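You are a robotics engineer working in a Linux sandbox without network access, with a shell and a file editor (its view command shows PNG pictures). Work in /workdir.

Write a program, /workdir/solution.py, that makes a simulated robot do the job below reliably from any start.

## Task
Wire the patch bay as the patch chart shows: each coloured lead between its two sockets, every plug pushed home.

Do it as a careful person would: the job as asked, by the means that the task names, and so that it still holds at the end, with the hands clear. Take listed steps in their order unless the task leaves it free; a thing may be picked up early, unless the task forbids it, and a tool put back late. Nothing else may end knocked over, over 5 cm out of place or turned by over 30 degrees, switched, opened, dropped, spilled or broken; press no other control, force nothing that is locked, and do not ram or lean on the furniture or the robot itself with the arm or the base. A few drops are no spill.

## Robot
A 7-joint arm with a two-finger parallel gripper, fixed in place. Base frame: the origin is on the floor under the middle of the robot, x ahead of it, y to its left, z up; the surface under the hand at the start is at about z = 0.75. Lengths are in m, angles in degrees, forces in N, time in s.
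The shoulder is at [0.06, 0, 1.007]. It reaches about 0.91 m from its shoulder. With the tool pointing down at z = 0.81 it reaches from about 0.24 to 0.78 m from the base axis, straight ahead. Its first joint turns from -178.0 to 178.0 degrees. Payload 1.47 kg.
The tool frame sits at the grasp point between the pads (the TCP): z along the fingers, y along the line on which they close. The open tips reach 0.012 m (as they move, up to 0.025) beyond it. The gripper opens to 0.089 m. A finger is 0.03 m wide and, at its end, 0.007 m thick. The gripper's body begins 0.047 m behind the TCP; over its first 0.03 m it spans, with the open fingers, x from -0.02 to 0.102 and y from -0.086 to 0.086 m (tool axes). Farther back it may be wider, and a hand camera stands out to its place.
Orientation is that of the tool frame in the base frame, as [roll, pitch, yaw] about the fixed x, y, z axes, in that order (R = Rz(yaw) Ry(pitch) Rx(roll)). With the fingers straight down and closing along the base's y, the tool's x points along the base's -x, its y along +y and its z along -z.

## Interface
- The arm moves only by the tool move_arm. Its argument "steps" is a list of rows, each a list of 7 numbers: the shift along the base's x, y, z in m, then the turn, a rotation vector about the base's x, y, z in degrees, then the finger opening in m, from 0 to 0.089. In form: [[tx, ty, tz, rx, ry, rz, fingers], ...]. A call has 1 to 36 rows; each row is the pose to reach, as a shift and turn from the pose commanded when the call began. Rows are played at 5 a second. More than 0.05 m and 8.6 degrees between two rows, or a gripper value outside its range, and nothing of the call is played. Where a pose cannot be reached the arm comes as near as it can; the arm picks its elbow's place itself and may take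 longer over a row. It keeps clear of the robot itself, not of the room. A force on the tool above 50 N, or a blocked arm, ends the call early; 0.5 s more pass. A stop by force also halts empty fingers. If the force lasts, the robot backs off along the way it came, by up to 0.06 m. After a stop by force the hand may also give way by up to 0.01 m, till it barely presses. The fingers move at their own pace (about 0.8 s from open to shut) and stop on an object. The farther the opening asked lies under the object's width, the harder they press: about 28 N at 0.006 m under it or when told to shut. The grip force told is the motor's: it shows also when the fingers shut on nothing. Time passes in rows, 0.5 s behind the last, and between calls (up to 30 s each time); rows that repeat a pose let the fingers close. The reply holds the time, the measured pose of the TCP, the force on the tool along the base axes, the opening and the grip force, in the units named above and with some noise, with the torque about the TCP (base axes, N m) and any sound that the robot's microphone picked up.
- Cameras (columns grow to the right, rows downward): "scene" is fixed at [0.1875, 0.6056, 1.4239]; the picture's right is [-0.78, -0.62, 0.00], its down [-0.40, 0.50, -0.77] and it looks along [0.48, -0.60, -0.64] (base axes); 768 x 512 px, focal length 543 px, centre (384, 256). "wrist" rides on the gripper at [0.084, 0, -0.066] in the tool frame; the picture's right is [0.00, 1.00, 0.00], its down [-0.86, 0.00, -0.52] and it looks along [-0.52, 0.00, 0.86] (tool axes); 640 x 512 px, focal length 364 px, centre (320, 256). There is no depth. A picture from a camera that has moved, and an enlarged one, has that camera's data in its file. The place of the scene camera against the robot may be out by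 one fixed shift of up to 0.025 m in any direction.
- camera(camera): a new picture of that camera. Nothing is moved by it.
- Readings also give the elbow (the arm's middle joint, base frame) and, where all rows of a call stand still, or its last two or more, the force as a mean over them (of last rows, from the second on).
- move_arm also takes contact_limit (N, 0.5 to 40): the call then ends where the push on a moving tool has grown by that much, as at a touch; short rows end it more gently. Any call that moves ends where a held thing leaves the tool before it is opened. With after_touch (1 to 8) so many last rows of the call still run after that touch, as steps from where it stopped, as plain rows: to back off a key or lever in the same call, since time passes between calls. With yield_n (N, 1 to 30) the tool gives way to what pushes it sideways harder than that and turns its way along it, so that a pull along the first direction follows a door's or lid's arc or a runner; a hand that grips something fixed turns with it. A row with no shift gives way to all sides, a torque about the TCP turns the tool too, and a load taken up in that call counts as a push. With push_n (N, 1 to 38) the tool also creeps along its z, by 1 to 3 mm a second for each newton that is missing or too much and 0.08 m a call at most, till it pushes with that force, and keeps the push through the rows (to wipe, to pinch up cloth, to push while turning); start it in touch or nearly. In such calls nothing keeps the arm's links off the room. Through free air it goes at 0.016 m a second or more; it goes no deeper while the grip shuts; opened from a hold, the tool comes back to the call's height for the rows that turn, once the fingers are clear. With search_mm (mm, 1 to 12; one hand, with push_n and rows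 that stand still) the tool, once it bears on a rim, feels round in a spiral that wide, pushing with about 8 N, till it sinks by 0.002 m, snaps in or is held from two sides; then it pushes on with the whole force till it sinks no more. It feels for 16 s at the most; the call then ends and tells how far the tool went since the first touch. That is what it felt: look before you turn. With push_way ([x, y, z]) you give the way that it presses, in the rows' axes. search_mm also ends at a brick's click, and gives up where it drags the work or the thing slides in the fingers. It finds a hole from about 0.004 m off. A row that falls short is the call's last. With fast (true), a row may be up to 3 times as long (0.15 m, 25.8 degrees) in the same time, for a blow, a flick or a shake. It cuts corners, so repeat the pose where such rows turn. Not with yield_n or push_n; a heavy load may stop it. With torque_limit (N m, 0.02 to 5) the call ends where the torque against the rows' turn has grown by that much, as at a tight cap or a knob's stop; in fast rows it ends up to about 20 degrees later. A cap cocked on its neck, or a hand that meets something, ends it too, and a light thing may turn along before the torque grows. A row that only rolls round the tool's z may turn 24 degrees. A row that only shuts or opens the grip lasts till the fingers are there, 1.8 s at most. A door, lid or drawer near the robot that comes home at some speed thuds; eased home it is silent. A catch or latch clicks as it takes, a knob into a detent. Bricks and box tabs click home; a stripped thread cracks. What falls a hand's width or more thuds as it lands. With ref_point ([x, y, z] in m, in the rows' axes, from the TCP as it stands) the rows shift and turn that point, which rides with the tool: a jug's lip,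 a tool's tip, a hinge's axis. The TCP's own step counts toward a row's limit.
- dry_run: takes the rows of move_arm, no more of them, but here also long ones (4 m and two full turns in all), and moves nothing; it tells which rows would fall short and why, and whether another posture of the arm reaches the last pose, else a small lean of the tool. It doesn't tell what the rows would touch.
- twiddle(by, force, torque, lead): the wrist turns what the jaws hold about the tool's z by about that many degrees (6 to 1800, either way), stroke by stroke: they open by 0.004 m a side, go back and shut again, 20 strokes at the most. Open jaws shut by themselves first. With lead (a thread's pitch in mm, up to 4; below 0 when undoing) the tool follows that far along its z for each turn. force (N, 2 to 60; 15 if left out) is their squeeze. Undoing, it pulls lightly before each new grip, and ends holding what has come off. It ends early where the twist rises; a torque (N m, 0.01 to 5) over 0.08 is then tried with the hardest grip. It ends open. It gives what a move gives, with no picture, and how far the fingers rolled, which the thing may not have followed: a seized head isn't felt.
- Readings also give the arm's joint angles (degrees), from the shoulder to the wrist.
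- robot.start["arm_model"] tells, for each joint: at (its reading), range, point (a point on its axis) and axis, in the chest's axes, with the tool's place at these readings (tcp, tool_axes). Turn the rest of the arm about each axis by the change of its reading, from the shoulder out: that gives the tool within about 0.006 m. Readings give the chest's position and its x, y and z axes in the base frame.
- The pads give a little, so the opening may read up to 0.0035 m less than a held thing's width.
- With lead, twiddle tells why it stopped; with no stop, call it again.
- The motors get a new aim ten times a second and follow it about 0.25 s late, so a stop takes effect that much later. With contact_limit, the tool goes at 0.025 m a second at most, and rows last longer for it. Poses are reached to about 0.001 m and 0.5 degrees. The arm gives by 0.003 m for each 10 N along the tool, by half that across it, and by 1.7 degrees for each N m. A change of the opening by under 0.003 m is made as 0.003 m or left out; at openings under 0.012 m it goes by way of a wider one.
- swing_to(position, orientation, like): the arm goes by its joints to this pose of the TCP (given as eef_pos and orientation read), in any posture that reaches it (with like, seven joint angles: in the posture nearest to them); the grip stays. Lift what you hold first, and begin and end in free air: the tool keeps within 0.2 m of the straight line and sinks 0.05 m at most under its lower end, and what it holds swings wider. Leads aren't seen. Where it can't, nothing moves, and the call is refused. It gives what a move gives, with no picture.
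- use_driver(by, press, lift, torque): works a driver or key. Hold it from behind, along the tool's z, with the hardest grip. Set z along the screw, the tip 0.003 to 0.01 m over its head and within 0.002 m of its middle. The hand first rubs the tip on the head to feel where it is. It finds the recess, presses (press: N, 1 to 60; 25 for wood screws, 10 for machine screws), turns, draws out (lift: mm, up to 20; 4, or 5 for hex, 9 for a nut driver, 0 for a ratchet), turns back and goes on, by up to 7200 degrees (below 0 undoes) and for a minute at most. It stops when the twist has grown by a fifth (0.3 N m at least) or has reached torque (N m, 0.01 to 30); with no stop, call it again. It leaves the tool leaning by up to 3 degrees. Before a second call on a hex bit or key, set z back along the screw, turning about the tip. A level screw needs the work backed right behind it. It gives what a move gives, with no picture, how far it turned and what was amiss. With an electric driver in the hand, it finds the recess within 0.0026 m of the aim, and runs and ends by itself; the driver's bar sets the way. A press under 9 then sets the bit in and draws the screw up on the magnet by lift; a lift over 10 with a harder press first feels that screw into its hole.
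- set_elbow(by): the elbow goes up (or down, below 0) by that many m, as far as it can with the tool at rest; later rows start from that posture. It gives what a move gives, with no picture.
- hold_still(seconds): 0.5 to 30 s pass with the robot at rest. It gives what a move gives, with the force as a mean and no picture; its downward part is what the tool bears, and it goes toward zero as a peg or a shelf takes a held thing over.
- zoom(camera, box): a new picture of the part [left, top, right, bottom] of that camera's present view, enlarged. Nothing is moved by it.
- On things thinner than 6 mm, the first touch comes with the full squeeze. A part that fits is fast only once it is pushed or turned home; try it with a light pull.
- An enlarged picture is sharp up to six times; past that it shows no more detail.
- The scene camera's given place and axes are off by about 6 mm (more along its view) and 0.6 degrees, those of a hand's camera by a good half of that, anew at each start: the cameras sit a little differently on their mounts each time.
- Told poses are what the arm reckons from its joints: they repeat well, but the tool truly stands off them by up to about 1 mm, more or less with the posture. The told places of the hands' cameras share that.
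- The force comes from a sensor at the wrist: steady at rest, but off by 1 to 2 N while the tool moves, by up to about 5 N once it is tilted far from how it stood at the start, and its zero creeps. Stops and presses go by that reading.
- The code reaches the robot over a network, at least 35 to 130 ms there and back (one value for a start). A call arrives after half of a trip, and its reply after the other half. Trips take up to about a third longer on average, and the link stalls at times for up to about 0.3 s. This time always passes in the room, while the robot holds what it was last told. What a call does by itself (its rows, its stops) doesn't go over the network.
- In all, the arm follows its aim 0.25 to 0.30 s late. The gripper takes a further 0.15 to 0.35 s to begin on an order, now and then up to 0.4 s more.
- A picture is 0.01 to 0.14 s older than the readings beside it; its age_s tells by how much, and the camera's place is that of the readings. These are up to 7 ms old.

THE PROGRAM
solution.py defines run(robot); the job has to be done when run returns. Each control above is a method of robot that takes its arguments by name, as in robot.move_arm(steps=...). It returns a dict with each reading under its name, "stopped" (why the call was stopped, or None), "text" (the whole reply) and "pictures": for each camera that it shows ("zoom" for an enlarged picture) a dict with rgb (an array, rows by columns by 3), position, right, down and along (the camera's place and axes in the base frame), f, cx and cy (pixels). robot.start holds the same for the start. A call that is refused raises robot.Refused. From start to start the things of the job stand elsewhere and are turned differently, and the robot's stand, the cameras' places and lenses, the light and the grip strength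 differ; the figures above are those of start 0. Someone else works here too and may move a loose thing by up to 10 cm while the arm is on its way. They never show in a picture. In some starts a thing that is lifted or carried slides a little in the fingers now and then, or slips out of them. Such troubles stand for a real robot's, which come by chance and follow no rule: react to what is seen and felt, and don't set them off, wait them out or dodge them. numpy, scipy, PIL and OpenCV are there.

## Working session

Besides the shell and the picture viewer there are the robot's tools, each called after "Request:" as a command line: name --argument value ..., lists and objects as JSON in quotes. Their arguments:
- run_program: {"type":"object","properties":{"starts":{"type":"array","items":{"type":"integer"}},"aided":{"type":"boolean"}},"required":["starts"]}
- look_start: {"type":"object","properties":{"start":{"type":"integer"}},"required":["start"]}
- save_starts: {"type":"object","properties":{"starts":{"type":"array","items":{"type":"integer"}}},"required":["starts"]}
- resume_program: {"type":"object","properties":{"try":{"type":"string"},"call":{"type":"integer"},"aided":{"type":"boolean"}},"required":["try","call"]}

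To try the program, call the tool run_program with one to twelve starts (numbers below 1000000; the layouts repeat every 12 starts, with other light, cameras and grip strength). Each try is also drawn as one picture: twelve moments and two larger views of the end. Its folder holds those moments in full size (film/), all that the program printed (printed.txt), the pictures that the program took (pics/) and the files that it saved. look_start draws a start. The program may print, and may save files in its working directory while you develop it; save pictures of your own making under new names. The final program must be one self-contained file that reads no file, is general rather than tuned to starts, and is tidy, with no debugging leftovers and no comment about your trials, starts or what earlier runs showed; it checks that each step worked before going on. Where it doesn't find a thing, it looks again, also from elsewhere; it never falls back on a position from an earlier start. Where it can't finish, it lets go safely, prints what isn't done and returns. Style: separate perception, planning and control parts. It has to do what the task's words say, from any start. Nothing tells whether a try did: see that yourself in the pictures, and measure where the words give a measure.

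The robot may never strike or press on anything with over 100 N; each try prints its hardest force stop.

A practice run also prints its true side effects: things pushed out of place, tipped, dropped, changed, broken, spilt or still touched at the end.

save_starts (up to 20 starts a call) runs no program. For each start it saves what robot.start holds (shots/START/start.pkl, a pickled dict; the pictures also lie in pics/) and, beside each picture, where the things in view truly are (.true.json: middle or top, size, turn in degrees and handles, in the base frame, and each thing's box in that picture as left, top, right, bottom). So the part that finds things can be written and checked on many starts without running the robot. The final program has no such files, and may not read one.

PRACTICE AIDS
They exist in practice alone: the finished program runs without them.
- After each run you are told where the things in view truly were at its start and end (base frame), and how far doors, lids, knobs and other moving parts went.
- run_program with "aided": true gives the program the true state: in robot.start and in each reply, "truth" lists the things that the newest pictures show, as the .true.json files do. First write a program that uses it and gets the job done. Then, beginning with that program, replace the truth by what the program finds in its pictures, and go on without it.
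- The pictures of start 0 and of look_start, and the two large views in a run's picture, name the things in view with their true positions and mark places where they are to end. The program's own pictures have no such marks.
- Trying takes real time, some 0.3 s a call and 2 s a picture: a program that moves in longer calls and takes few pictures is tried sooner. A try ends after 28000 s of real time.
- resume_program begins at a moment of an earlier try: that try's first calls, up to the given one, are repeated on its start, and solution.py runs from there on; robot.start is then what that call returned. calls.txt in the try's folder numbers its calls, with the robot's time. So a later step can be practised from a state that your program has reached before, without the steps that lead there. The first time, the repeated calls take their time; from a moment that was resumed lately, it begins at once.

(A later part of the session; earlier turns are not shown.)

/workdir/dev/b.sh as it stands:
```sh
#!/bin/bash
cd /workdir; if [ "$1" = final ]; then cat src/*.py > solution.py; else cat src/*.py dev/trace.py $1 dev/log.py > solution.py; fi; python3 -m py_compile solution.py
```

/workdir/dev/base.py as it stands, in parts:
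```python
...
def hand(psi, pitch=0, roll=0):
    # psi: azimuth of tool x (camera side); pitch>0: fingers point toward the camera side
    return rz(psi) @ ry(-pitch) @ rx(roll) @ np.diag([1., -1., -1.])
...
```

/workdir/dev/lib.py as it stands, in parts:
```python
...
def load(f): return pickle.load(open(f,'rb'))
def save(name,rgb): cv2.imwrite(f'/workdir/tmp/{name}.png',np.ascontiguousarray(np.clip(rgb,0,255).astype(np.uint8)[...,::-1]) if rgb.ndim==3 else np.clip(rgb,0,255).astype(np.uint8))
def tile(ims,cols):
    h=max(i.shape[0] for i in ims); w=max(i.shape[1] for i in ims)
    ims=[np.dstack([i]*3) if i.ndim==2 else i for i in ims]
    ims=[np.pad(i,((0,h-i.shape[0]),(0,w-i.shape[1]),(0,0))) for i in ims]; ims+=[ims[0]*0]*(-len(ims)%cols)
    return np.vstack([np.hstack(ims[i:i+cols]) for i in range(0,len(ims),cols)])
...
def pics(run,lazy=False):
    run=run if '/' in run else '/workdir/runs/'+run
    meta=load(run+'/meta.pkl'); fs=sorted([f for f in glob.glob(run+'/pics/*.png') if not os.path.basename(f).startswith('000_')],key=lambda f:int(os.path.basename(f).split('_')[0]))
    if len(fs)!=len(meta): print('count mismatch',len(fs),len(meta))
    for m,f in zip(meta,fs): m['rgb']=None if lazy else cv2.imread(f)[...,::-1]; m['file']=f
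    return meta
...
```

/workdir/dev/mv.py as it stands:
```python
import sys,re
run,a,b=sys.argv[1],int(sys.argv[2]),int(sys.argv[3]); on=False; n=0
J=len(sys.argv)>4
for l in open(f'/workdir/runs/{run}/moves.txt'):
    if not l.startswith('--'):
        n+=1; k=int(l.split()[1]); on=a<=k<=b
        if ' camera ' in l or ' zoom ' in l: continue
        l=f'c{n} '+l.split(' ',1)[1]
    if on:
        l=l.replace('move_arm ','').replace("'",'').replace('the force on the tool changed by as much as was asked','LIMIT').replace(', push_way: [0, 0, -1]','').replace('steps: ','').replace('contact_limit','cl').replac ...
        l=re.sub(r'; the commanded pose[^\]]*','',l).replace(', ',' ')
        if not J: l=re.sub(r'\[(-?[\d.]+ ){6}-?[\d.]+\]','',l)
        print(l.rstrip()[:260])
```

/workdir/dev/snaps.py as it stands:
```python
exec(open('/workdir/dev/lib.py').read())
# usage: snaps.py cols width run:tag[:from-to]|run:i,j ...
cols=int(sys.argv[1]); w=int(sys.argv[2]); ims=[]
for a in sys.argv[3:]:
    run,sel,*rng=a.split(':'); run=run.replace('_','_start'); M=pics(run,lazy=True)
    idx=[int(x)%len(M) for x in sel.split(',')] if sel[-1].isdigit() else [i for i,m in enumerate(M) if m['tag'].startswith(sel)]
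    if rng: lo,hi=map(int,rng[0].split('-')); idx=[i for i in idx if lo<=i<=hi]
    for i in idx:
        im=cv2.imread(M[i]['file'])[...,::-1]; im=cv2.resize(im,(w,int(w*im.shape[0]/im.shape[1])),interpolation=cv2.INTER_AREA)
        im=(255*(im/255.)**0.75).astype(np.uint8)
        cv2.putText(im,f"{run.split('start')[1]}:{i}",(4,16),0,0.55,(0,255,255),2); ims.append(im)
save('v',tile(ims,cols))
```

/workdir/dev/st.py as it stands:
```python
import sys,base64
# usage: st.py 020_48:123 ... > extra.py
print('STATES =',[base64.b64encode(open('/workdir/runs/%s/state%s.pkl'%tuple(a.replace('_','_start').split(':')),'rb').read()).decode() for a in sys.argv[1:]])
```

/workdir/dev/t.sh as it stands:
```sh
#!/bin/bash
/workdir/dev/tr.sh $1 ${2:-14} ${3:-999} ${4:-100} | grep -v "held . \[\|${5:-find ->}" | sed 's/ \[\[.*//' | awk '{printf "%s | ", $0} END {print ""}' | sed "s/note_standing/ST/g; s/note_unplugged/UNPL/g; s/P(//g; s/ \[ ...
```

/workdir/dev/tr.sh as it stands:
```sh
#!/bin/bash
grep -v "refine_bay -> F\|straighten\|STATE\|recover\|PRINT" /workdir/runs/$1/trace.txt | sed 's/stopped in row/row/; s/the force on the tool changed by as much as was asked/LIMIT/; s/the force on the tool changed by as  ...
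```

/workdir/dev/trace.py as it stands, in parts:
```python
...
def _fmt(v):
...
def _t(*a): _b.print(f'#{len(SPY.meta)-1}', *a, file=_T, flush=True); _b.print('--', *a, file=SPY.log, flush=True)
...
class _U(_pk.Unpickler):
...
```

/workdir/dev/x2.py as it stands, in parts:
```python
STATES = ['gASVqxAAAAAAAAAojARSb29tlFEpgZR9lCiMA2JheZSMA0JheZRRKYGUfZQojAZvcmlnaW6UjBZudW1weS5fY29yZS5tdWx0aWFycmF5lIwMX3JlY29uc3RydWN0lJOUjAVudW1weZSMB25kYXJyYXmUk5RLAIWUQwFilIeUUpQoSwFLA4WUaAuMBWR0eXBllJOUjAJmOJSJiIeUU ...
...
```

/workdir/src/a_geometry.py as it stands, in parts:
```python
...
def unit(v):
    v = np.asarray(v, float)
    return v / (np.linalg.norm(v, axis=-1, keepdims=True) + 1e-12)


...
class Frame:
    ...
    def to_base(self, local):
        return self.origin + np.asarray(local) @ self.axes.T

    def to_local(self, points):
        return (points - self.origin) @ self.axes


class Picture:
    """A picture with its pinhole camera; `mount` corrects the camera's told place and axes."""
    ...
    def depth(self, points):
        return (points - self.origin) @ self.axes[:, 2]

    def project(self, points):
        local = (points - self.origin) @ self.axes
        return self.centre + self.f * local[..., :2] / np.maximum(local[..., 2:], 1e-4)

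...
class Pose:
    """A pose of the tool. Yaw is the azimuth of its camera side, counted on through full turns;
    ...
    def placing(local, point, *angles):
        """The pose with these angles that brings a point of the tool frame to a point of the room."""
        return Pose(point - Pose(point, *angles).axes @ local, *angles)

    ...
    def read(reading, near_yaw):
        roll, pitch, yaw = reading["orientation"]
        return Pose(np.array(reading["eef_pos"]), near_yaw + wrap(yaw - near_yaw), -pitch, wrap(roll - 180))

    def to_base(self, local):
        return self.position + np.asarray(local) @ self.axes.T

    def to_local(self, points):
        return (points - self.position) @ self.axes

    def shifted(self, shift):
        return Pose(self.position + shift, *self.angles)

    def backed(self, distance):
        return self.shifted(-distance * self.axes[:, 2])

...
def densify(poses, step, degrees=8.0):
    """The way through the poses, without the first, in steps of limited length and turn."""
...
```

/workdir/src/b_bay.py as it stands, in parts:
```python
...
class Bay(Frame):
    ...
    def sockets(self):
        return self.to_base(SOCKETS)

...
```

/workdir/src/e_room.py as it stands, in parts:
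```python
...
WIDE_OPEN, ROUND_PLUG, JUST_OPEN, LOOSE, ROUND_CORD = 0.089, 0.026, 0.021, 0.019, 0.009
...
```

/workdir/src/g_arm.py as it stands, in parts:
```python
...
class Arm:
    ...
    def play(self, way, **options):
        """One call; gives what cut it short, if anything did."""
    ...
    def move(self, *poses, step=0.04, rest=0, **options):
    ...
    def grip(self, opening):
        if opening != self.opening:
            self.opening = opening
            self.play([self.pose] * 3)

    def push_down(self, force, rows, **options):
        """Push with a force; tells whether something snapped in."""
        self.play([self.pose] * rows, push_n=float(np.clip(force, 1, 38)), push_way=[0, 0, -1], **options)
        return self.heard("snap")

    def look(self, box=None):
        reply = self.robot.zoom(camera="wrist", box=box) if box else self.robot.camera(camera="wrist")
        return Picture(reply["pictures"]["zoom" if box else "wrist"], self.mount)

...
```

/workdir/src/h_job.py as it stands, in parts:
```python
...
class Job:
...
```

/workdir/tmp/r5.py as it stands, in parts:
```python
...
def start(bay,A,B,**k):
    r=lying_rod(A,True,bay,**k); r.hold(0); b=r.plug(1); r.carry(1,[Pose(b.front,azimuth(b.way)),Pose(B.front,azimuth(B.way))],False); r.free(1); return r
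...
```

View /workdir/tmp/v.png

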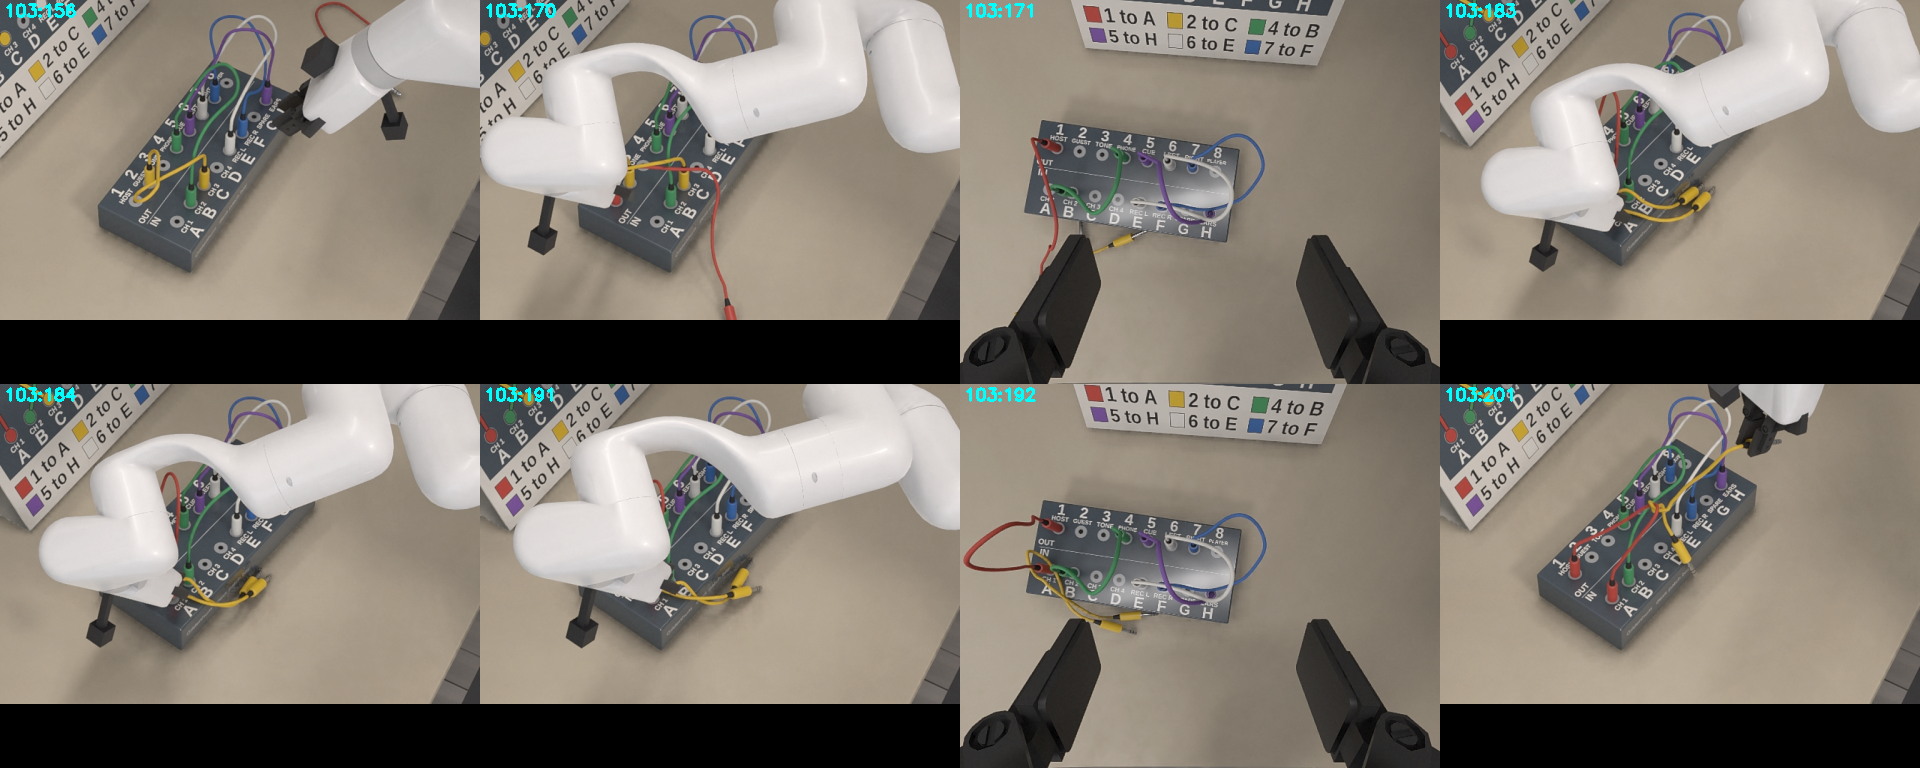

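```bash
cd /workdir && cat > tmp/z.py <<'E'
exec(open('/workdir/dev/lib.py').read())
M=pics('036_start103',lazy=True)
a=cv2.imread(M[170]['file'])[...,::-1]; b=cv2.imread(M[156]['file'])[...,::-1]; c=cv2.imread(M[166]['file'])[...,::-1]
h,w=a.shape[:2]
f=lambda a: cv2.resize(a[int(.3*h):int(.85*h),int(.13*w):int(.55*w)],(586,512))
save('v',tile([f(b),f(a),c],3))
E
python3 tmp/z.py; dev/t.sh 036_start103 128 156 110; python3 dev/mv.py 036_start103 151 156 | cut -c1-110 | grep "^c" | head -20; grep -l "let_go" runs/03*/trace.txt runs/02*/trace.txt
```

```text
#128 move_lead red [0.395 0.323 0.758] az-152 dr-1 | #133 move_lead yellow [0.391 0.253 0.758] az94 dr-0 | #138 insert_first yellow [0.392 0.254 0.757] az94 dr0 | #144 ST 1 yellow 0.011 | #145 HEIGHT 1 0.2 | #147 insert_second yellow [0.417 0.147 0.764] az145 dr27 | #151 REGRIP 3 [1.6 0. 1.1] 8.3 s29 | #154 ST 10 yellow 0.012 | #155 HEIGHT 10 0.1 | 
c570 151 {21 cl: 7} [0.505 0.1025 0.8847] [179.4 28.9 178.0] [-0.9 1.0 0.1] 0.0136
c573 153 {6 cl: 8} [0.506 0.1031 0.8744] [179.8 28.5 178.1] [-1.1 1.1 0.2] 0.0136  [mf: [-1.07 1.23 0.1]]
c574 153 {3 push_n: 11.1 search_mm: 4} [0.5047 0.1031 0.8524] [179.2 30.4 178.0] [0.4 1.4 0.4] 0.0136  [mf: [-
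c576 154 {3} [0.5046 0.1031 0.8523] [179.2 30.5 178.0] [-1.2 1.2 0.4] 0.0204  [mf: [-1.11 1.25 0.54]]
c577 154 {7 cl: 7} [0.5207 0.1034 0.8514] [179.9 34.5 -167.0] [-0.9 1.7 0.4] 0.0204
c578 154 {3} [0.5204 0.1025 0.8518] [179.9 34.6 -167.2] [-1.3 1.3 0.6] 0.0204  [mf: [-1.28 1.27 0.52]]
c579 154 {3} [0.5204 0.1029 0.8518] [179.7 34.6 -167.2] [-2.3 2.5 1.5] 0.0136  [mf: [-1.45 2.02 0.61]]
c580 154 {14 push_n: 23.52 yield_n: 1} [0.5203 0.1032 0.8406] [179.9 34.8 -167.2] [-2.0 1.6 23.3] 0.0136  [mf:
c581 154 {8 push_n: 1.52 yield_n: 1} [0.5202 0.1036 0.8406] [-179.6 34.8 -166.9] [1.3 0.7 1.3] 0.0136  [mf: [1
c583 155 {3} [0.5191 0.1043 0.84] [179.8 34.6 -167.2] [-1.2 1.3 0.4] 0.0212  [mf: [-0.78 0.9 0.79]]
c584 155 {4 cl: 7} [0.4997 0.0991 0.868] [-179.9 34.7 -167.2] [-1.1 1.2 0.5] 0.0212
c585 155 {17 cl: 7} [0.4078 0.0799 1.0049] [-179.9 34.7 -167.2] [-1.1 1.4 0.5] 0.0212
c587 156 {1} [0.409 0.0794 1.0055] [-180.0 34.6 -167.2] [-1.0 1.2 0.4] 0.0212  [mf: [-1.11 1.29 0.43]]
c588 156 {28} [0.2902 -0.2788 1.041] [179.7 -25.0 -0.2] [-0.9 1.2 0.4] 0.0212  [mf: [-0.94 1.03 0.42]]
c589 156 {3} [0.2902 -0.2786 1.0415] [179.8 -25.0 -0.2] [-1.0 1.3 0.3] 0.0888  [mf: [-0.95 1.29 0.33]]
runs/030_start83/trace.txt
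runs/036_start103/trace.txt
runs/020_start59/trace.txt
```

View /workdir/tmp/v.png

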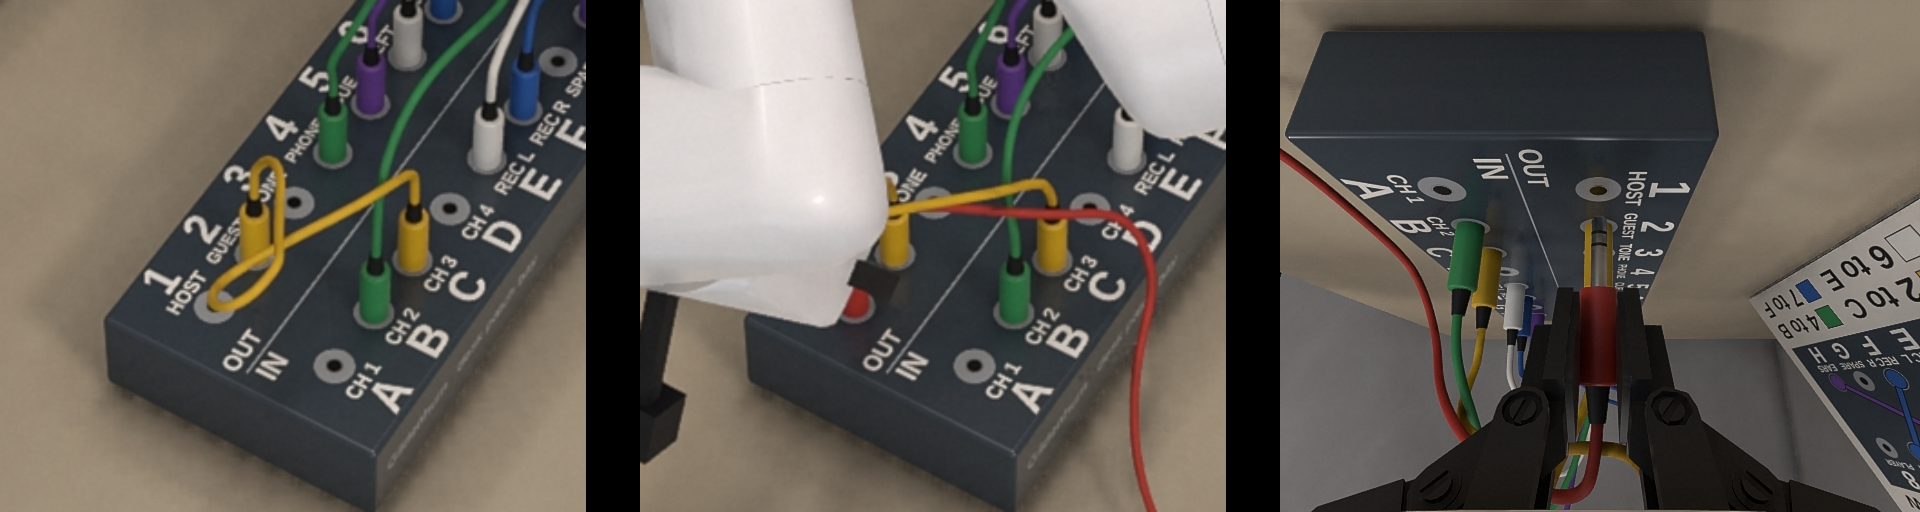

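```bash
cd /workdir && cat dev/log.py | head -50; grep STATE runs/036_start103/trace.txt | sed -n 16,22p | tr '\n' ' '; cat > dev/x3.py <<'E'

def _setup(robot):
    job = Job(robot); a = job.scout.arm; st = _U(_io.BytesIO(_b64.b64decode(STATES[0]))).load()
    job.room, job.scout.patches, job.scout.paper, a.mount = st[:4]; job.scout.room = job.hand.room = job.room
    return job, a
def _both(job, tag):
    a = job.scout.arm; a.play([a.pose] * 2); a.look(); _t(tag, _fmt(a.pose), a.force, a.reading['moment'], a.reading['grip_width'])
    c = SPY.start['pictures'].get('scene')
    if c is None: c = SPY.start['pictures']['scene'] = SPY.camera(camera='scene')['pictures']['scene']
    P = Picture(c); X = a.pose.position; u, v = P.project(X); h = min(P.f * 0.11 / P.depth(X), 255)
    u = np.clip(u, 1.25 * h, 768 - 1.25 * h); v = np.clip(v, h, 512 - h)
    SPY.zoom(camera='scene', box=[int(x) for x in (u - 1.25 * h, v - h, u + 1.25 * h, v + h)])
E
N=$(grep STATE runs/036_start103/trace.txt | awk '$3<640{n=$3} END{print n}'); (python3 dev/st.py 036_103:$N; cat dev/x3.py; cat <<'E'
def run(robot):
    job, a = _setup(robot); a.opening = JUST_OPEN
    _both(job, 'start')
    a.move(a.pose.backed(-0.03), step=0.01, contact_limit=7)
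    a.grip(WIDE_OPEN); _both(job, 'open')
    try: a.move(a.pose.backed(0.1), step=0.01, contact_limit=4)
    except Setback as e: _t(e)
    _both(job, 'back')
E
) > dev/x2.py; dev/b.sh dev/x2.py; echo $N
```

```text
# ---- dev logging ----
import pickle as _pk
class _Spy:
    def __init__(s, robot):
        s._r = robot; s.start = robot.start; s.Refused = robot.Refused; s.meta = []; s.n = 0; s.tag = ''; s.extra = {}; s.last = robot.start; s.truth = None
        s.log = open('moves.txt', 'w')
    def __getattr__(s, name):
        f = getattr(s._r, name)
        def call(**kw):
            try: r = f(**kw)
            except s.Refused as e: _t('REFUSED', name, str(e)[:90]); raise
            finally: s.n += 1
            if r.get('eef_pos') is not None: s.last = r
            if r.get('pictures'):
                pc = {k: v for k, v in list(r['pictures'].values())[0].items() if k != 'rgb'}
                pc.update({k: s.last.get(k) for k in ('eef_pos', 'orientation', 'grip_width', 'time_s')}, truth=r.get('truth'), tag=s.tag, **s.extra)
                s.meta.append(pc); _pk.dump(s.meta, open('meta.pkl', 'wb')); s.truth = r.get('truth')
            opts = {k: (len(v) if k == 'steps' else np.round(v, 3).tolist() if not isinstance(v, str) else v) for k, v in kw.items()}
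            odd = [l for l in r['text'].split('\n') if l and not l.startswith(('time_s', 'eef_pos', 'orient', 'contact_f', 'moment', 'grip_w', 'grasp_f', 'joint', 'elbow', 'chest'))]
            print(r.get('time_s'), len(s.meta) - 1, name, opts, *(r.get(k) for k in ('eef_pos', 'orientation', 'contact_force', 'grip_width', 'joint angles')), odd or '', file=s.log, flush=True)
            return r
        return call
_run = run
def run(robot):
    global SPY
    SPY = _Spy(robot); _run(SPY)
#126 STATE 471 #127 STATE 475 #137 STATE 518 #146 STATE 549 #156 STATE 587 #161 STATE 610 #170 STATE 645 610
```

Request:
resume_program --try "036_start103" --call 640

```text
start 103: the program ran to its end; ended at 1633 s after 13 calls; force stops 0; side effects: pb yellow lead is still touched; picture: runs/037_start103/film.png
truly, at the start (base frame, m): green patch lead middle [0.524, 0.421, 0.753]; green plug middle [0.408, 0.4, 0.757], turned -77.0 degrees; green plug middle [0.418, 0.356, 0.757], turned -77.0 degrees; white patch lead middle [0.69, 0.379, 0.753]; white plug middle [0.57, 0.404, 0.757], turned -91.0 degrees; white plug middle [0.569, 0.358, 0.757], turned -91.0 degrees; red patch lead middle [0.592, 0.278, 0.753]; red plug middle [0.47, 0.29, 0.757], turned -85.0 degrees; red plug middle [0.474, 0.244, 0.757], turned -85.0 degrees; blue patch lead middle [0.749, -0.177, 0.753]; blue plug middle [0.649, -0.155, 0.757], turned -94.0 degrees; blue plug middle [0.646, -0.201, 0.757], turned -94.0 degrees; yellow patch lead middle [0.601, -0.242, 0.753]; yellow plug middle [0.479, -0.242, 0.757], turned -78.0 degrees; yellow plug middle [0.488, -0.287, 0.757], turned -78.0 degrees; purple patch lead middle [0.703, -0.385, 0.753]
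truly, at the end (base frame, m): green patch lead middle [0.541, 0.068, 0.918]; green plug middle [0.585, 0.065, 0.813], turned -172.0 degrees; green plug middle [0.521, 0.139, 0.813], turned -141.0 degrees; white patch lead middle [0.541, -0.036, 0.908]; white plug middle [0.582, -0.007, 0.813], turned -179.0 degrees; white plug middle [0.518, 0.031, 0.813], turned -165.0 degrees; red patch lead middle [0.487, 0.147, 0.831]; red plug middle [0.588, 0.173, 0.813], turned 164.0 degrees; red plug middle [0.37, 0.242, 0.758], turned -128.0 degrees; blue patch lead middle [0.56, -0.079, 0.869]; blue plug middle [0.581, -0.043, 0.813], turned 179.0 degrees; blue plug middle [0.516, -0.005, 0.813], turned -107.0 degrees; yellow patch lead middle [0.542, 0.173, 0.905]; yellow plug middle [0.586, 0.138, 0.813], turned 103.0 degrees; yellow plug middle [0.52, 0.104, 0.813], turned 41.0 degrees; purple patch lead middle [0.538, -0.028, 0.926]
```

```bash
cd /workdir; cat runs/037_start103/trace.txt; python3 dev/snaps.py 3 560 037_103:0,3,5,2,4,6
```

```text
#0 start H([0.574 0.234 0.939] 88 -35) [-0.47 -1.87 -1.8 ] [-0.04, -0.02, 0.09] 0.0216
#3 open H([0.573 0.217 0.914] 88 -35) [0.06 0.48 0.37] [-0.07, -0.03, 0.09] 0.0888
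#4 stopped in row 2: the force on the tool changed by as much as was asked
#5 back H([0.575 0.222 0.922] 88 -35) [ 1.04 -1.29 -1.39] [-0.01, -0.07, 0.16] 0.088
```

View /workdir/tmp/v.png

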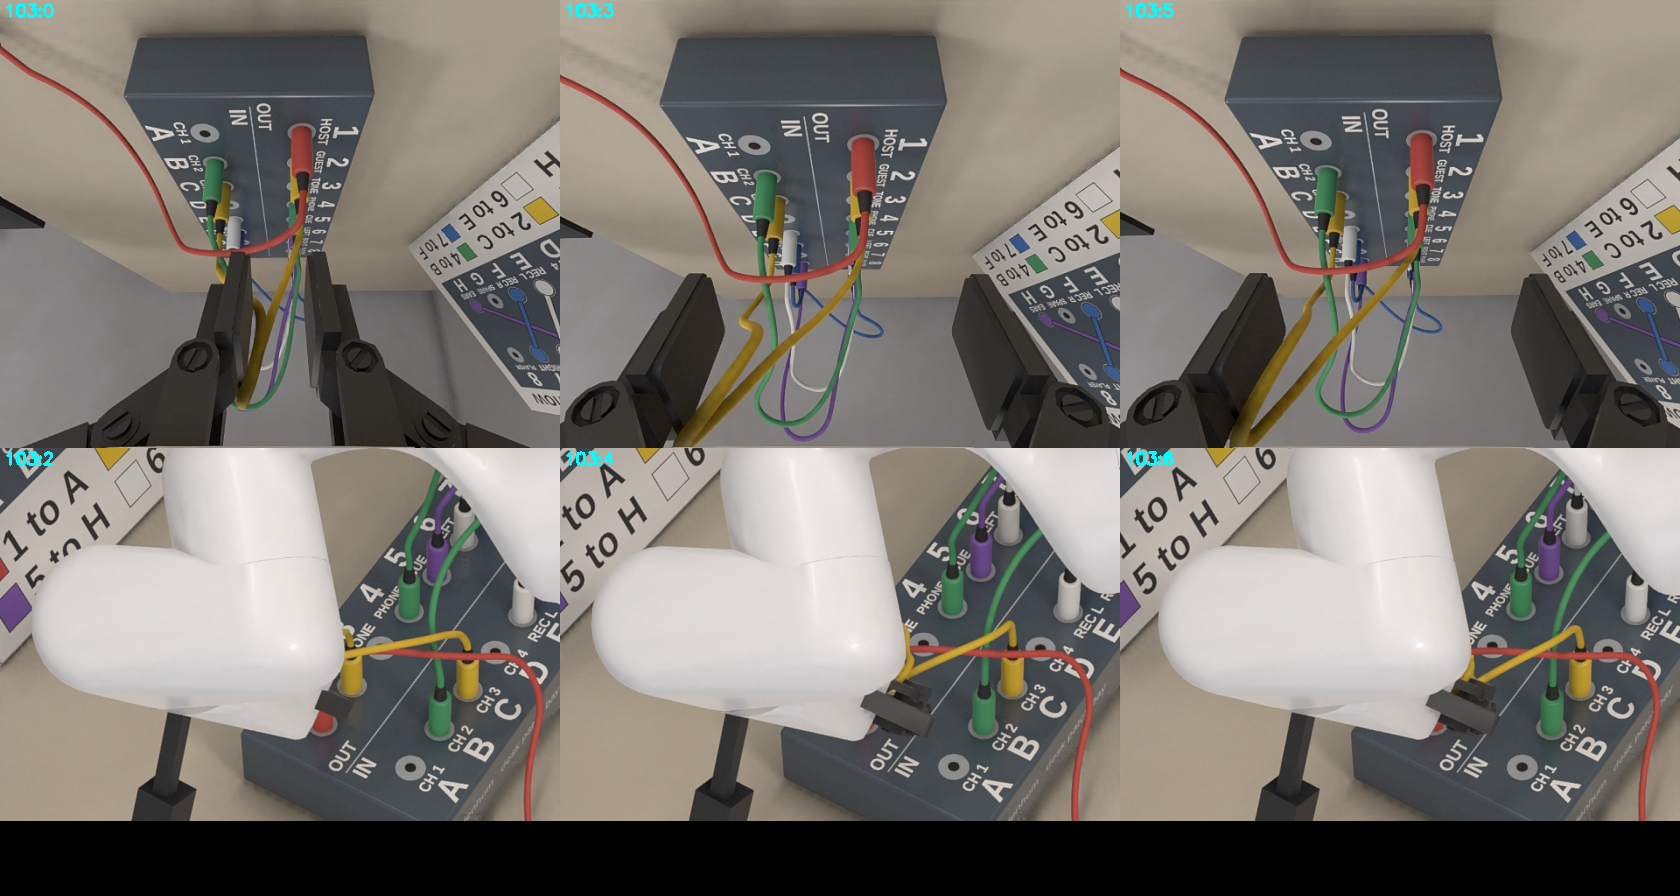

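```bash
cd /workdir && (python3 dev/st.py 036_103:610; cat dev/x3.py; cat <<'E'
def run(robot):
    job, a = _setup(robot); a.opening = JUST_OPEN
    start = a.pose; away = unit(start.position - job.room.bay.to_base([0, 0.07, 0.04]))
    for turned, pitch in [(0, 20), (0, 50), (-70, 20), (70, 20), (0, -70)]:
        slack = Pose(start.position - 0.05 * away * [1, 1, 0.5], start.yaw + turned, pitch)
        try: a.move(Pose(slack.position, *a.pose.angles), slack, step=0.01, contact_limit=6)
        except Setback as e: _t('turn', e)
        _both(job, 'turned')
        try: a.move(a.pose.shifted(0.15 * away), step=0.01, contact_limit=6)
        except Setback as e: _t('pull', e); _both(job, 'pulled'); continue
        _both(job, 'free'); break
E
) > dev/x2.py; dev/b.sh dev/x2.py
```

```text
(no output)
```

Request:
resume_program --try "036_start103" --call 640

```text
start 103: the program ran to its end; ended at 1637 s after 9 calls; force stops 0; side effects: none; picture: runs/038_start103/film.png
truly, at the start (base frame, m): green patch lead middle [0.524, 0.421, 0.753]; green plug middle [0.408, 0.4, 0.757], turned -77.0 degrees; green plug middle [0.418, 0.356, 0.757], turned -77.0 degrees; white patch lead middle [0.69, 0.379, 0.753]; white plug middle [0.57, 0.404, 0.757], turned -91.0 degrees; white plug middle [0.569, 0.358, 0.757], turned -91.0 degrees; red patch lead middle [0.592, 0.278, 0.753]; red plug middle [0.47, 0.29, 0.757], turned -85.0 degrees; red plug middle [0.474, 0.244, 0.757], turned -85.0 degrees; blue patch lead middle [0.749, -0.177, 0.753]; blue plug middle [0.649, -0.155, 0.757], turned -94.0 degrees; blue plug middle [0.646, -0.201, 0.757], turned -94.0 degrees; yellow patch lead middle [0.601, -0.242, 0.753]; yellow plug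 middle [0.479, -0.242, 0.757], turned -78.0 degrees; yellow plug middle [0.488, -0.287, 0.757], turned -78.0 degrees; purple patch lead middle [0.703, -0.385, 0.753]
truly, at the end (base frame, m): green patch lead middle [0.541, 0.068, 0.918]; green plug middle [0.585, 0.065, 0.813], turned -172.0 degrees; green plug middle [0.521, 0.139, 0.813], turned -141.0 degrees; white patch lead middle [0.541, -0.036, 0.908]; white plug middle [0.582, -0.007, 0.813], turned -179.0 degrees; white plug middle [0.518, 0.031, 0.813], turned -165.0 degrees; red patch lead middle [0.487, 0.147, 0.831]; red plug middle [0.588, 0.173, 0.813], turned 164.0 degrees; red plug middle [0.37, 0.242, 0.758], turned -128.0 degrees; blue patch lead middle [0.56, -0.079, 0.869]; blue plug middle [0.581, -0.043, 0.813], turned 179.0 degrees; blue plug middle [0.516, -0.005, 0.813], turned -107.0 degrees; yellow patch lead middle [0.546, 0.168, 0.888]; yellow plug middle [0.587, 0.137, 0.813], turned 104.0 degrees; yellow plug middle [0.52, 0.103, 0.813], turned 41.0 degrees; purple patch lead middle [0.538, -0.028, 0.926]
```

```bash
cd /workdir; cat runs/038_start103/trace.txt | cut -c1-120
```

```text
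#0 turned H([0.567 0.195 0.923] 88 20) [-0.73  1.7   0.83] [-0.31, -0.06, -0.03] 0.0216
#3 free H([0.587 0.311 1.017] 88 20) [-0.8   1.6   0.65] [-0.29, -0.09, -0.04] 0.0216
```

```bash
cd /workdir && dev/t.sh 036_start96 60 104 110 | cut -c1-1500; dev/t.sh 036_start97 66 130 100 | cut -c1-1500; python3 dev/snaps.py 4 480 036_96:69,91,93,94 036_97:73,96,104,107
```

```text
#60 HEIGHT 12 -0.2 | #62 move_lead purple [0.464 -0.422 0.756] az-171 dr0 | #65 slide_out | #67 insert_first purple [0.496 0.010 0.757] az76 dr1 | #69 SETBACK no room to grasp the plug [insert_first, pick_up, close_in, needed] | #70 find_bay | #72 insert_first purple [0.496 0.010 0.756] az77 dr0 | #74 SETBACK no room to grasp the plug [insert_first, pick_up, close_in, needed] | #75 find_bay | #77 insert_first purple [0.392 0.043 0.756] az96 dr-0 | #83 ST 4 purple 0.011 | #84 HEIGHT 4 0.3 | #86 insert_second purple [0.521 0.004 0.756] az103 dr9 | #90 REGRIP 3 [-8.7 0. -9.] 7.4 s30 | #91 REGRIP 3 [-10.3 0. -10.4] 1.9 s35 | #92 REGRIP 3 [-17.8 0. -14.3] 1.5 s39 | #93 REGRIP 3 [-15.8 5.3 -15.5] 13.5 s40 k-13 | #93 SETBACK the plug does not come to lie right in the fingers [insert_second, regrip] | #94 find_bay | #96 insert_second purple [0.49 -0.040 0.756] az120 dr0 | #100 REGRIP 3 [-5.1 0. -2.4] 2.7 s35 | #103 ST 15 purple 0.011 | #104 HEIGHT 15 0.3 | 
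#66 ST 12 white 0.011 | #67 HEIGHT 12 -0.2 | #69 move_lead purple [0.609 -0.502 0.758] az-164 dr-0 | #72 slide_out | #72 SETBACK a pose is out of reach [move_lead, move_lead, lay, move, play] | #73 find_bay | #75 move_lead purple [0.420 0.000 0.756] az106 dr-1 | #80 insert_first purple [0.401 0.041 0.756] az113 dr-0 | #86 ST 4 purple 0.011 | #87 HEIGHT 4 -0.1 | #89 insert_second purple [0.389 -0.011 0.759] az141 dr-3 | #93 REGRIP 3 [6.2 -0.1 1.8] 11.6 s25 | #98 clear_hole [0.543 -0.168 0.804] | #103 clear_hole [0.543 -0.168 0.804] | #106 SETBACK the plug does not enter the socket [insert_second, insert, enter] | #107 find_bay | #109 insert_second purple [0.386 -0.037 0.757] az141 dr0 | #113 REGRIP 3 [0.4 -0. -5.2] 11.1 s26 | #116 ST 15 purple 0.015 | #117 HEIGHT 15 0.8 | #119 move_lead green [0.429 0.381 0.756] az-150 dr0 | #124 insert_first green [0.399 0.080 0.756] az106 dr0 | #130 ST 3 green 0.011 | 
```

View /workdir/tmp/v.png

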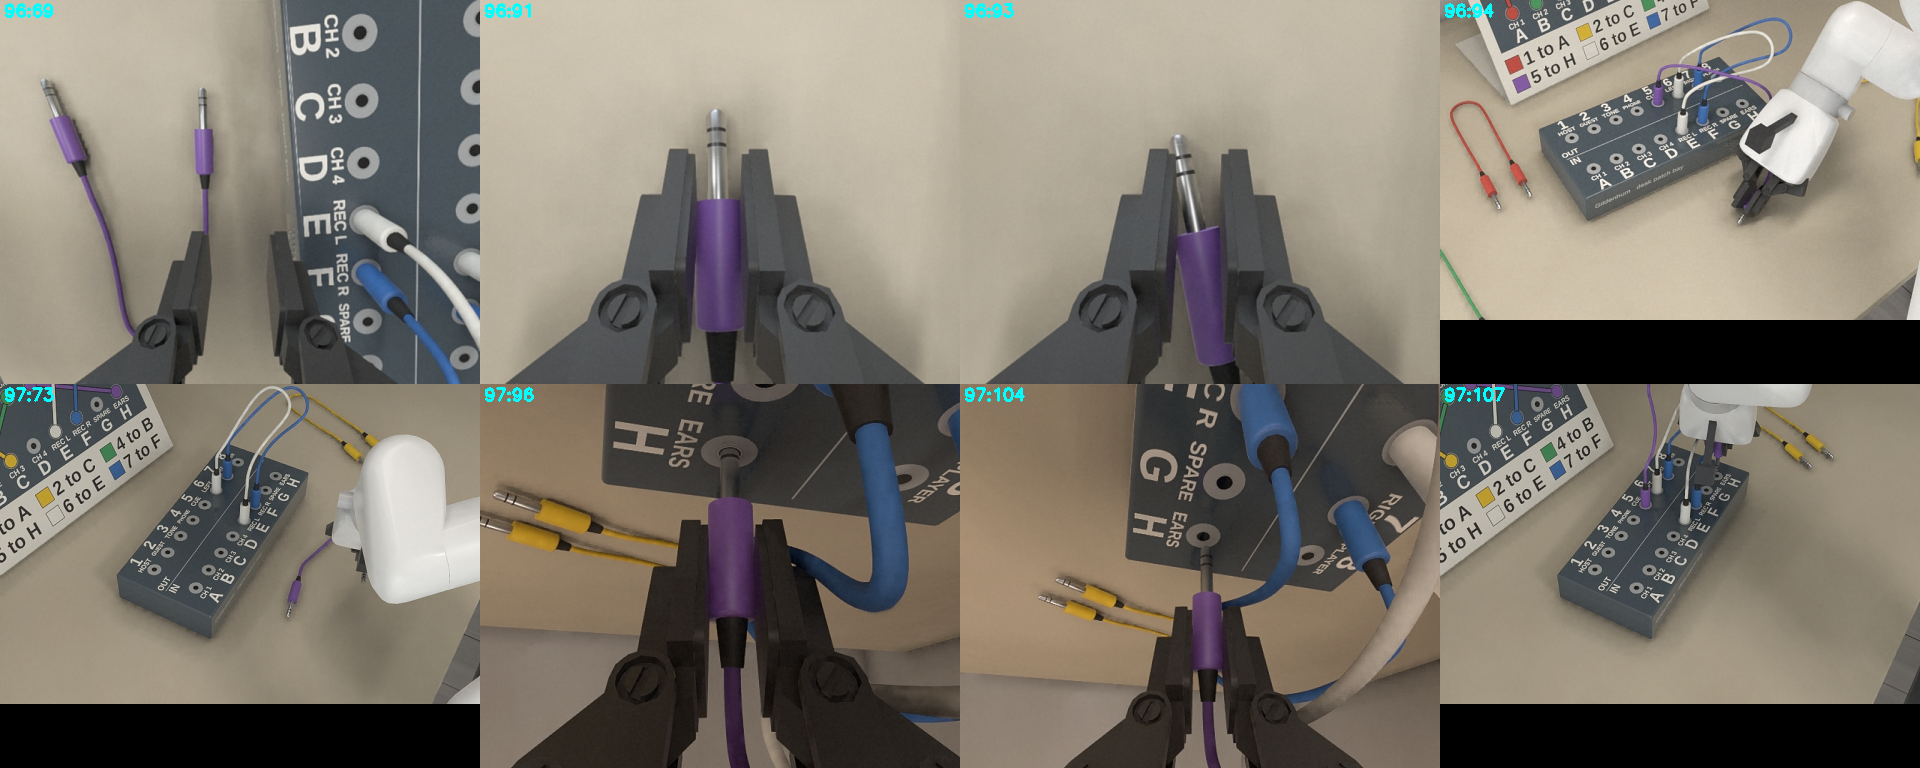

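```bash
cd /workdir && python3 dev/mv.py 036_start97 93 106 | grep -v "refine_bay\|clear_hole" | grep -B1 -A1 "search_mm\|yield_n" | cut -c1-260 | grep -v "^--$"; python3 dev/mv.py 036_start97 114 116 | grep -B1 -A3 "search_mm" | cut -c1-230; python3 dev/mv.py 031_start92 85 92 | grep -B1 -A1 "search_mm" | cut -c1-260
```

```text
c363 95 {6 cl: 8} [0.54 -0.1598 0.8767] [179.9 25.1 107.1] [-0.1 0.1 0.7] 0.014  [mf: [-0.01 0.05 0.58]]
c364 95 {3 push_n: 11.58 search_mm: 4} [0.5393 -0.1589 0.8654] [-179.7 25.7 107.1] [-0.3 0.0 0.9] 0.0136  [mf: [-1.92 0.56 6.23] the tool went since the first touch: [-0.0012 0.0009 -0.0084] stopped in row 3: it sank and bears again or is held from two sides]
c365 95 {8 push_n: 11.58 yield_n: 1} [0.5392 -0.1582 0.8646] [-179.6 26.4 107.1] [-0.3 -0.4 10.1] 0.0136  [mf: [-1.95 0.03 9.29]]
c366 95 {5 push_n: 1.58 yield_n: 1} [0.5384 -0.1581 0.8649] [-179.7 26.1 107.2] [0.9 0.4 2.7] 0.0136  [mf: [1.27 -0.29 3.86]]
--    held 2 [ 0.8 -0.  -0.4] 0.4 s26
c376 100 {6 cl: 8} [0.5405 -0.1614 0.875] [-179.6 23.2 107.4] [-1.4 0.1 4.1] 0.0136  [mf: [-1.5 0.15 4.06]]
c377 100 {3 push_n: 15.06 search_mm: 5} [0.5384 -0.1604 0.8656] [178.9 24.0 107.0] [0.8 0.4 0.9] 0.0136  [mf: [-2.03 0.4 7.81] the tool went since the first touch: [-0.0024 0.0009 -0.0092] stopped in row 3: it sank and bears again or is held from two sides]
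c378 100 {8 push_n: 15.06 yield_n: 1} [0.5388 -0.16 0.8653] [179.1 24.4 106.7] [-1.0 0.2 15.2] 0.0136  [mf: [-2.05 0.52 13.31]]
c379 100 {5 push_n: 5.06 yield_n: 1} [0.5385 -0.1598 0.8655] [179.2 24.4 106.7] [-0.6 -0.4 7.0] 0.0136  [mf: [1.69 -0.79 7.03]]
--    held 2 [ 0.6 -0.  -0.7] 0.4 s24
c389 105 {6 cl: 8} [0.5412 -0.1617 0.8747] [-179.7 25.0 107.3] [-0.2 -0.4 0.8] 0.0136  [mf: [-0.18 -0.4 0.75]]
c390 105 {3 push_n: 11.75 search_mm: 6} [0.5396 -0.1617 0.8668] [-179.9 25.0 107.0] [0.4 0.2 1.2] 0.0136  [mf: [-1.93 0.22 7.37] the tool went since the first touch: [-0.0019 0.0 -0.0075] stopped in row 3: it sank and bears again or is held from two sides]
c391 105 {8 push_n: 11.75 yield_n: 1} [0.5399 -0.1615 0.8667] [-179.7 25.2 106.9] [-0.5 -0.3 12.3] 0.0136  [mf: [-1.25 0.1 10.12]]
c392 105 {5 push_n: 1.75 yield_n: 1} [0.5393 -0.1614 0.8667] [-179.9 25.1 106.9] [2.4 -1.0 2.1] 0.0136  [mf: [2.33 -1.04 3.82]]
--    held 2 [ 0.4 -0.  -0.4] 0.3 s25
c430 115 {6 cl: 8} [0.5389 -0.1555 0.8667] [179.9 26.0 107.1] [-0.2 0.0 0.9] 0.0136  [mf: [-0.18 -0.12 0.9]]
c431 115 {3 push_n: 11.9 search_mm: 4} [0.5384 -0.1548 0.8546] [-179.3 26.8 106.9] [-0.3 0.3 0.9] 0.0136  [mf: [-2.85 0.65 6.44] the tool went since the first touch: [-0.0007 0.0005 -0.0087] stopped in row 3: it sank and bears aga
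c432 115 {8 push_n: 11.9 yield_n: 1} [0.5377 -0.1536 0.8496] [-179.1 27.1 106.9] [0.1 0.2 5.9] 0.0136  [mf: [-1.97 0.43 9.12]]
c433 115 {5 push_n: 1.9 yield_n: 1} [0.5377 -0.1537 0.8494] [-179.0 27.0 107.0] [0.9 0.6 4.2] 0.0136  [mf: [1.63 0.0 3.12]]
--    held 2 [ 0.   0.  -0.1] 0.0 s26
c321 89 {5 cl: 8} [0.5042 -0.1784 0.8678] [-179.9 22.2 167.5] [0.0 -0.2 0.4] 0.0137  [mf: [0.01 -0.16 0.38]]
c322 89 {3 push_n: 11.38 search_mm: 4} [0.5028 -0.1777 0.858] [179.4 22.6 167.3] [-0.9 0.6 1.4] 0.0137  [mf: [-2.51 0.96 7.07] the tool went since the first touch: [-0.0015 0.0008 -0.009] stopped in row 3: it sank and bears again or is held from two sides]
c323 89 {8 push_n: 11.38 yield_n: 1} [0.5024 -0.1777 0.8576] [179.3 23.1 167.3] [-0.1 0.0 11.3] 0.0137  [mf: [-1.79 0.61 10.57]]
```

```bash
cd /workdir && N=$(grep STATE runs/036_start97/trace.txt | awk '$3<364{n=$3} END{print n}'); (python3 dev/st.py 036_97:$N; cat dev/x3.py; cat <<'E'
def run(robot):
    job, a = _setup(robot); a.opening = 0
    hole = job.room.bay.sockets[15]; _t(hole, a.pose.to_local(hole), a.reading['moment'])
    _both(job, 'start')
    start = a.pose; local = start.to_local(hole)
    for d in [(4, 0), (0, 4), (-4, 0), (0, -4), (0, 0)]:
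        z = a.pose.to_base(local)
        goal = Pose.placing(local, z, *(start.angles + [0, *d]))
        a.play(densify([a.pose, goal], 0.001, 1.5) + [goal] * 3, push_n=11.5, push_way=[0, 0, -1])
        _t(d, a.pose.to_base(local) - hole, a.pose.angles, a.force, a.reading['moment'])
E
) > dev/x2.py; dev/b.sh dev/x2.py
```

```text
(no output)
```

Request:
resume_program --try "036_start97" --call 364

```text
start 97: the program ran to its end; ended at 937 s after 9 calls; force stops 0; side effects: pb purple lead b is still touched; pb white lead is still touched; pb blue lead is still touched; picture: runs/039_start97/film.png
truly, at the start (base frame, m): green patch lead middle [0.55, 0.426, 0.753]; green plug middle [0.435, 0.385, 0.757], turned -60.0 degrees; green plug middle [0.458, 0.346, 0.757], turned -60.0 degrees; white patch lead middle [0.765, 0.256, 0.753]; white plug middle [0.653, 0.304, 0.757], turned -102.0 degrees; white plug middle [0.643, 0.259, 0.757], turned -102.0 degrees; red patch lead middle [0.518, 0.136, 0.753]; red plug middle [0.411, 0.134, 0.757], turned -97.0 degrees; red plug middle [0.405, 0.089, 0.757], turned -97.0 degrees; blue patch lead middle [0.697, -0.282, 0.753]; blue plug middle [0.58, -0.246, 0.757], turned -97.0 degrees; blue plug middle [0.575, -0.291, 0.757], turned -97.0 degrees; yellow patch lead middle [0.569, -0.403, 0.753]; yellow plug middle [0.471, -0.333, 0.757], turned -118.0 degrees; yellow plug middle [0.449, -0.374, 0.757], turned -118.0 degrees; purple patch lead middle [0.724, -0.445, 0.753]
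truly, at the end (base frame, m): green patch lead middle [0.55, 0.426, 0.753]; green plug middle [0.435, 0.385, 0.757], turned -60.0 degrees; green plug middle [0.458, 0.346, 0.757], turned -60.0 degrees; white patch lead middle [0.575, -0.136, 0.881]; white plug middle [0.605, -0.094, 0.813], turned 178.0 degrees; white plug middle [0.538, -0.061, 0.813], turned -104.0 degrees; red patch lead middle [0.443, 0.265, 0.753]; red plug middle [0.343, 0.335, 0.757], turned -129.0 degrees; red plug middle [0.328, 0.228, 0.757], turned -116.0 degrees; blue patch lead middle [0.571, -0.17, 0.848]; blue plug middle [0.607, -0.13, 0.813], turned -176.0 degrees; blue plug middle [0.539, -0.097, 0.813], turned -105.0 degrees; yellow patch lead middle [0.569, -0.402, 0.753]; yellow plug middle [0.471, -0.333, 0.757], turned -118.0 degrees; yellow plug middle [0.449, -0.374, 0.757], turned -118.0 degrees; purple patch lead middle [0.586, -0.123, 0.933]
```

```bash
cd /workdir; cat runs/039_start97/trace.txt | cut -c1-150; python3 dev/snaps.py 2 640 039_97:0,2
```

```text
#-1 [ 0.5428 -0.1679  0.8044] [0.0176 0.0012 0.0592] [0.13, 0.03, 0.03]
#0 start H([ 0.539 -0.159  0.865] 107 -26) [-0.96  0.44  1.12] [0.14, 0.07, 0.0] 0.0136
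#2 (4, 0) [0.0003 0.001  0.0001] [107.  -21.9   0.5] [-8.18  4.22 11.91] [-0.07, 0.32, -0.07]
#2 (0, 4) [0.0005 0.0006 0.    ] [107.  -25.3   4.2] [-6.63  2.43 10.83] [0.07, 0.19, -0.1]
#2 (-4, 0) [ 0.001  -0.001  -0.0064] [107.1 -30.1   0.2] [-2.97 -0.43  7.08] [0.11, 0.1, -0.02]
#2 (0, -4) [ 0.0014  0.0021 -0.0081] [107.7 -26.   -3.4] [-5.01  4.86 11.24] [-0.15, 0.35, 0.0]
#2 (0, 0) [-0.0001  0.0021 -0.0084] [106.7 -25.3  -0.1] [-7.16  4.74 11.15] [0.03, 0.13, -0.08]
```

View /workdir/tmp/v.png

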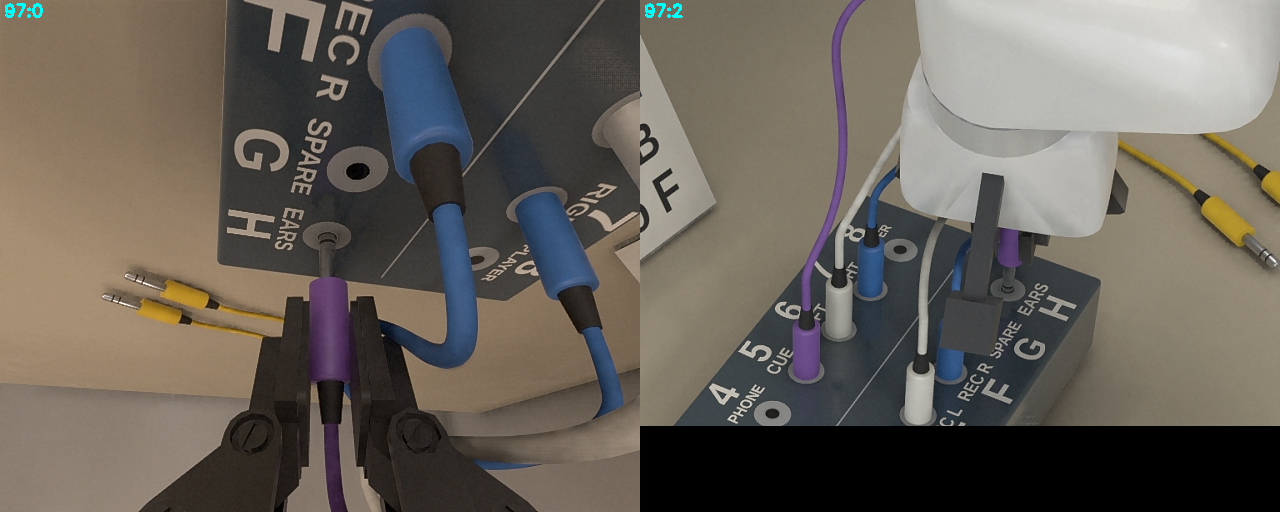

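```bash
cd /workdir && N=$(grep STATE runs/036_start97/trace.txt | awk '$3<364{n=$3} END{print n}'); (python3 dev/st.py 036_97:$N; cat dev/x3.py; cat <<'E'
def run(robot):
    job, a = _setup(robot); a.opening = 0
    hole = job.room.bay.sockets[15]
    start = a.pose; local = start.to_local(hole)
    for k in range(2):
        p = a.pose; l = p.to_local(hole)
        way = [Pose.placing(l, hole, *(p.angles + [0, *d])) for d in [(0, 0), (-5, 0), (-3, -3), (-3, 3), (0, 0)]]
        way = densify(way, 0.01, 1.0)
        a.play(way + way[-1:] * 3, push_n=11.5, push_way=[0, 0, -1], yield_n=1)
        _t(len(way), a.pose.to_base(local) - hole, a.pose.angles, a.force, a.reading['moment'])
    a.push_down(1.5, 5, yield_n=1); _t(a.pose.to_base(local) - hole, a.pose.angles, a.force, a.reading['moment'])
E
) > dev/x2.py; dev/b.sh dev/x2.py
```

```text
(no output)
```

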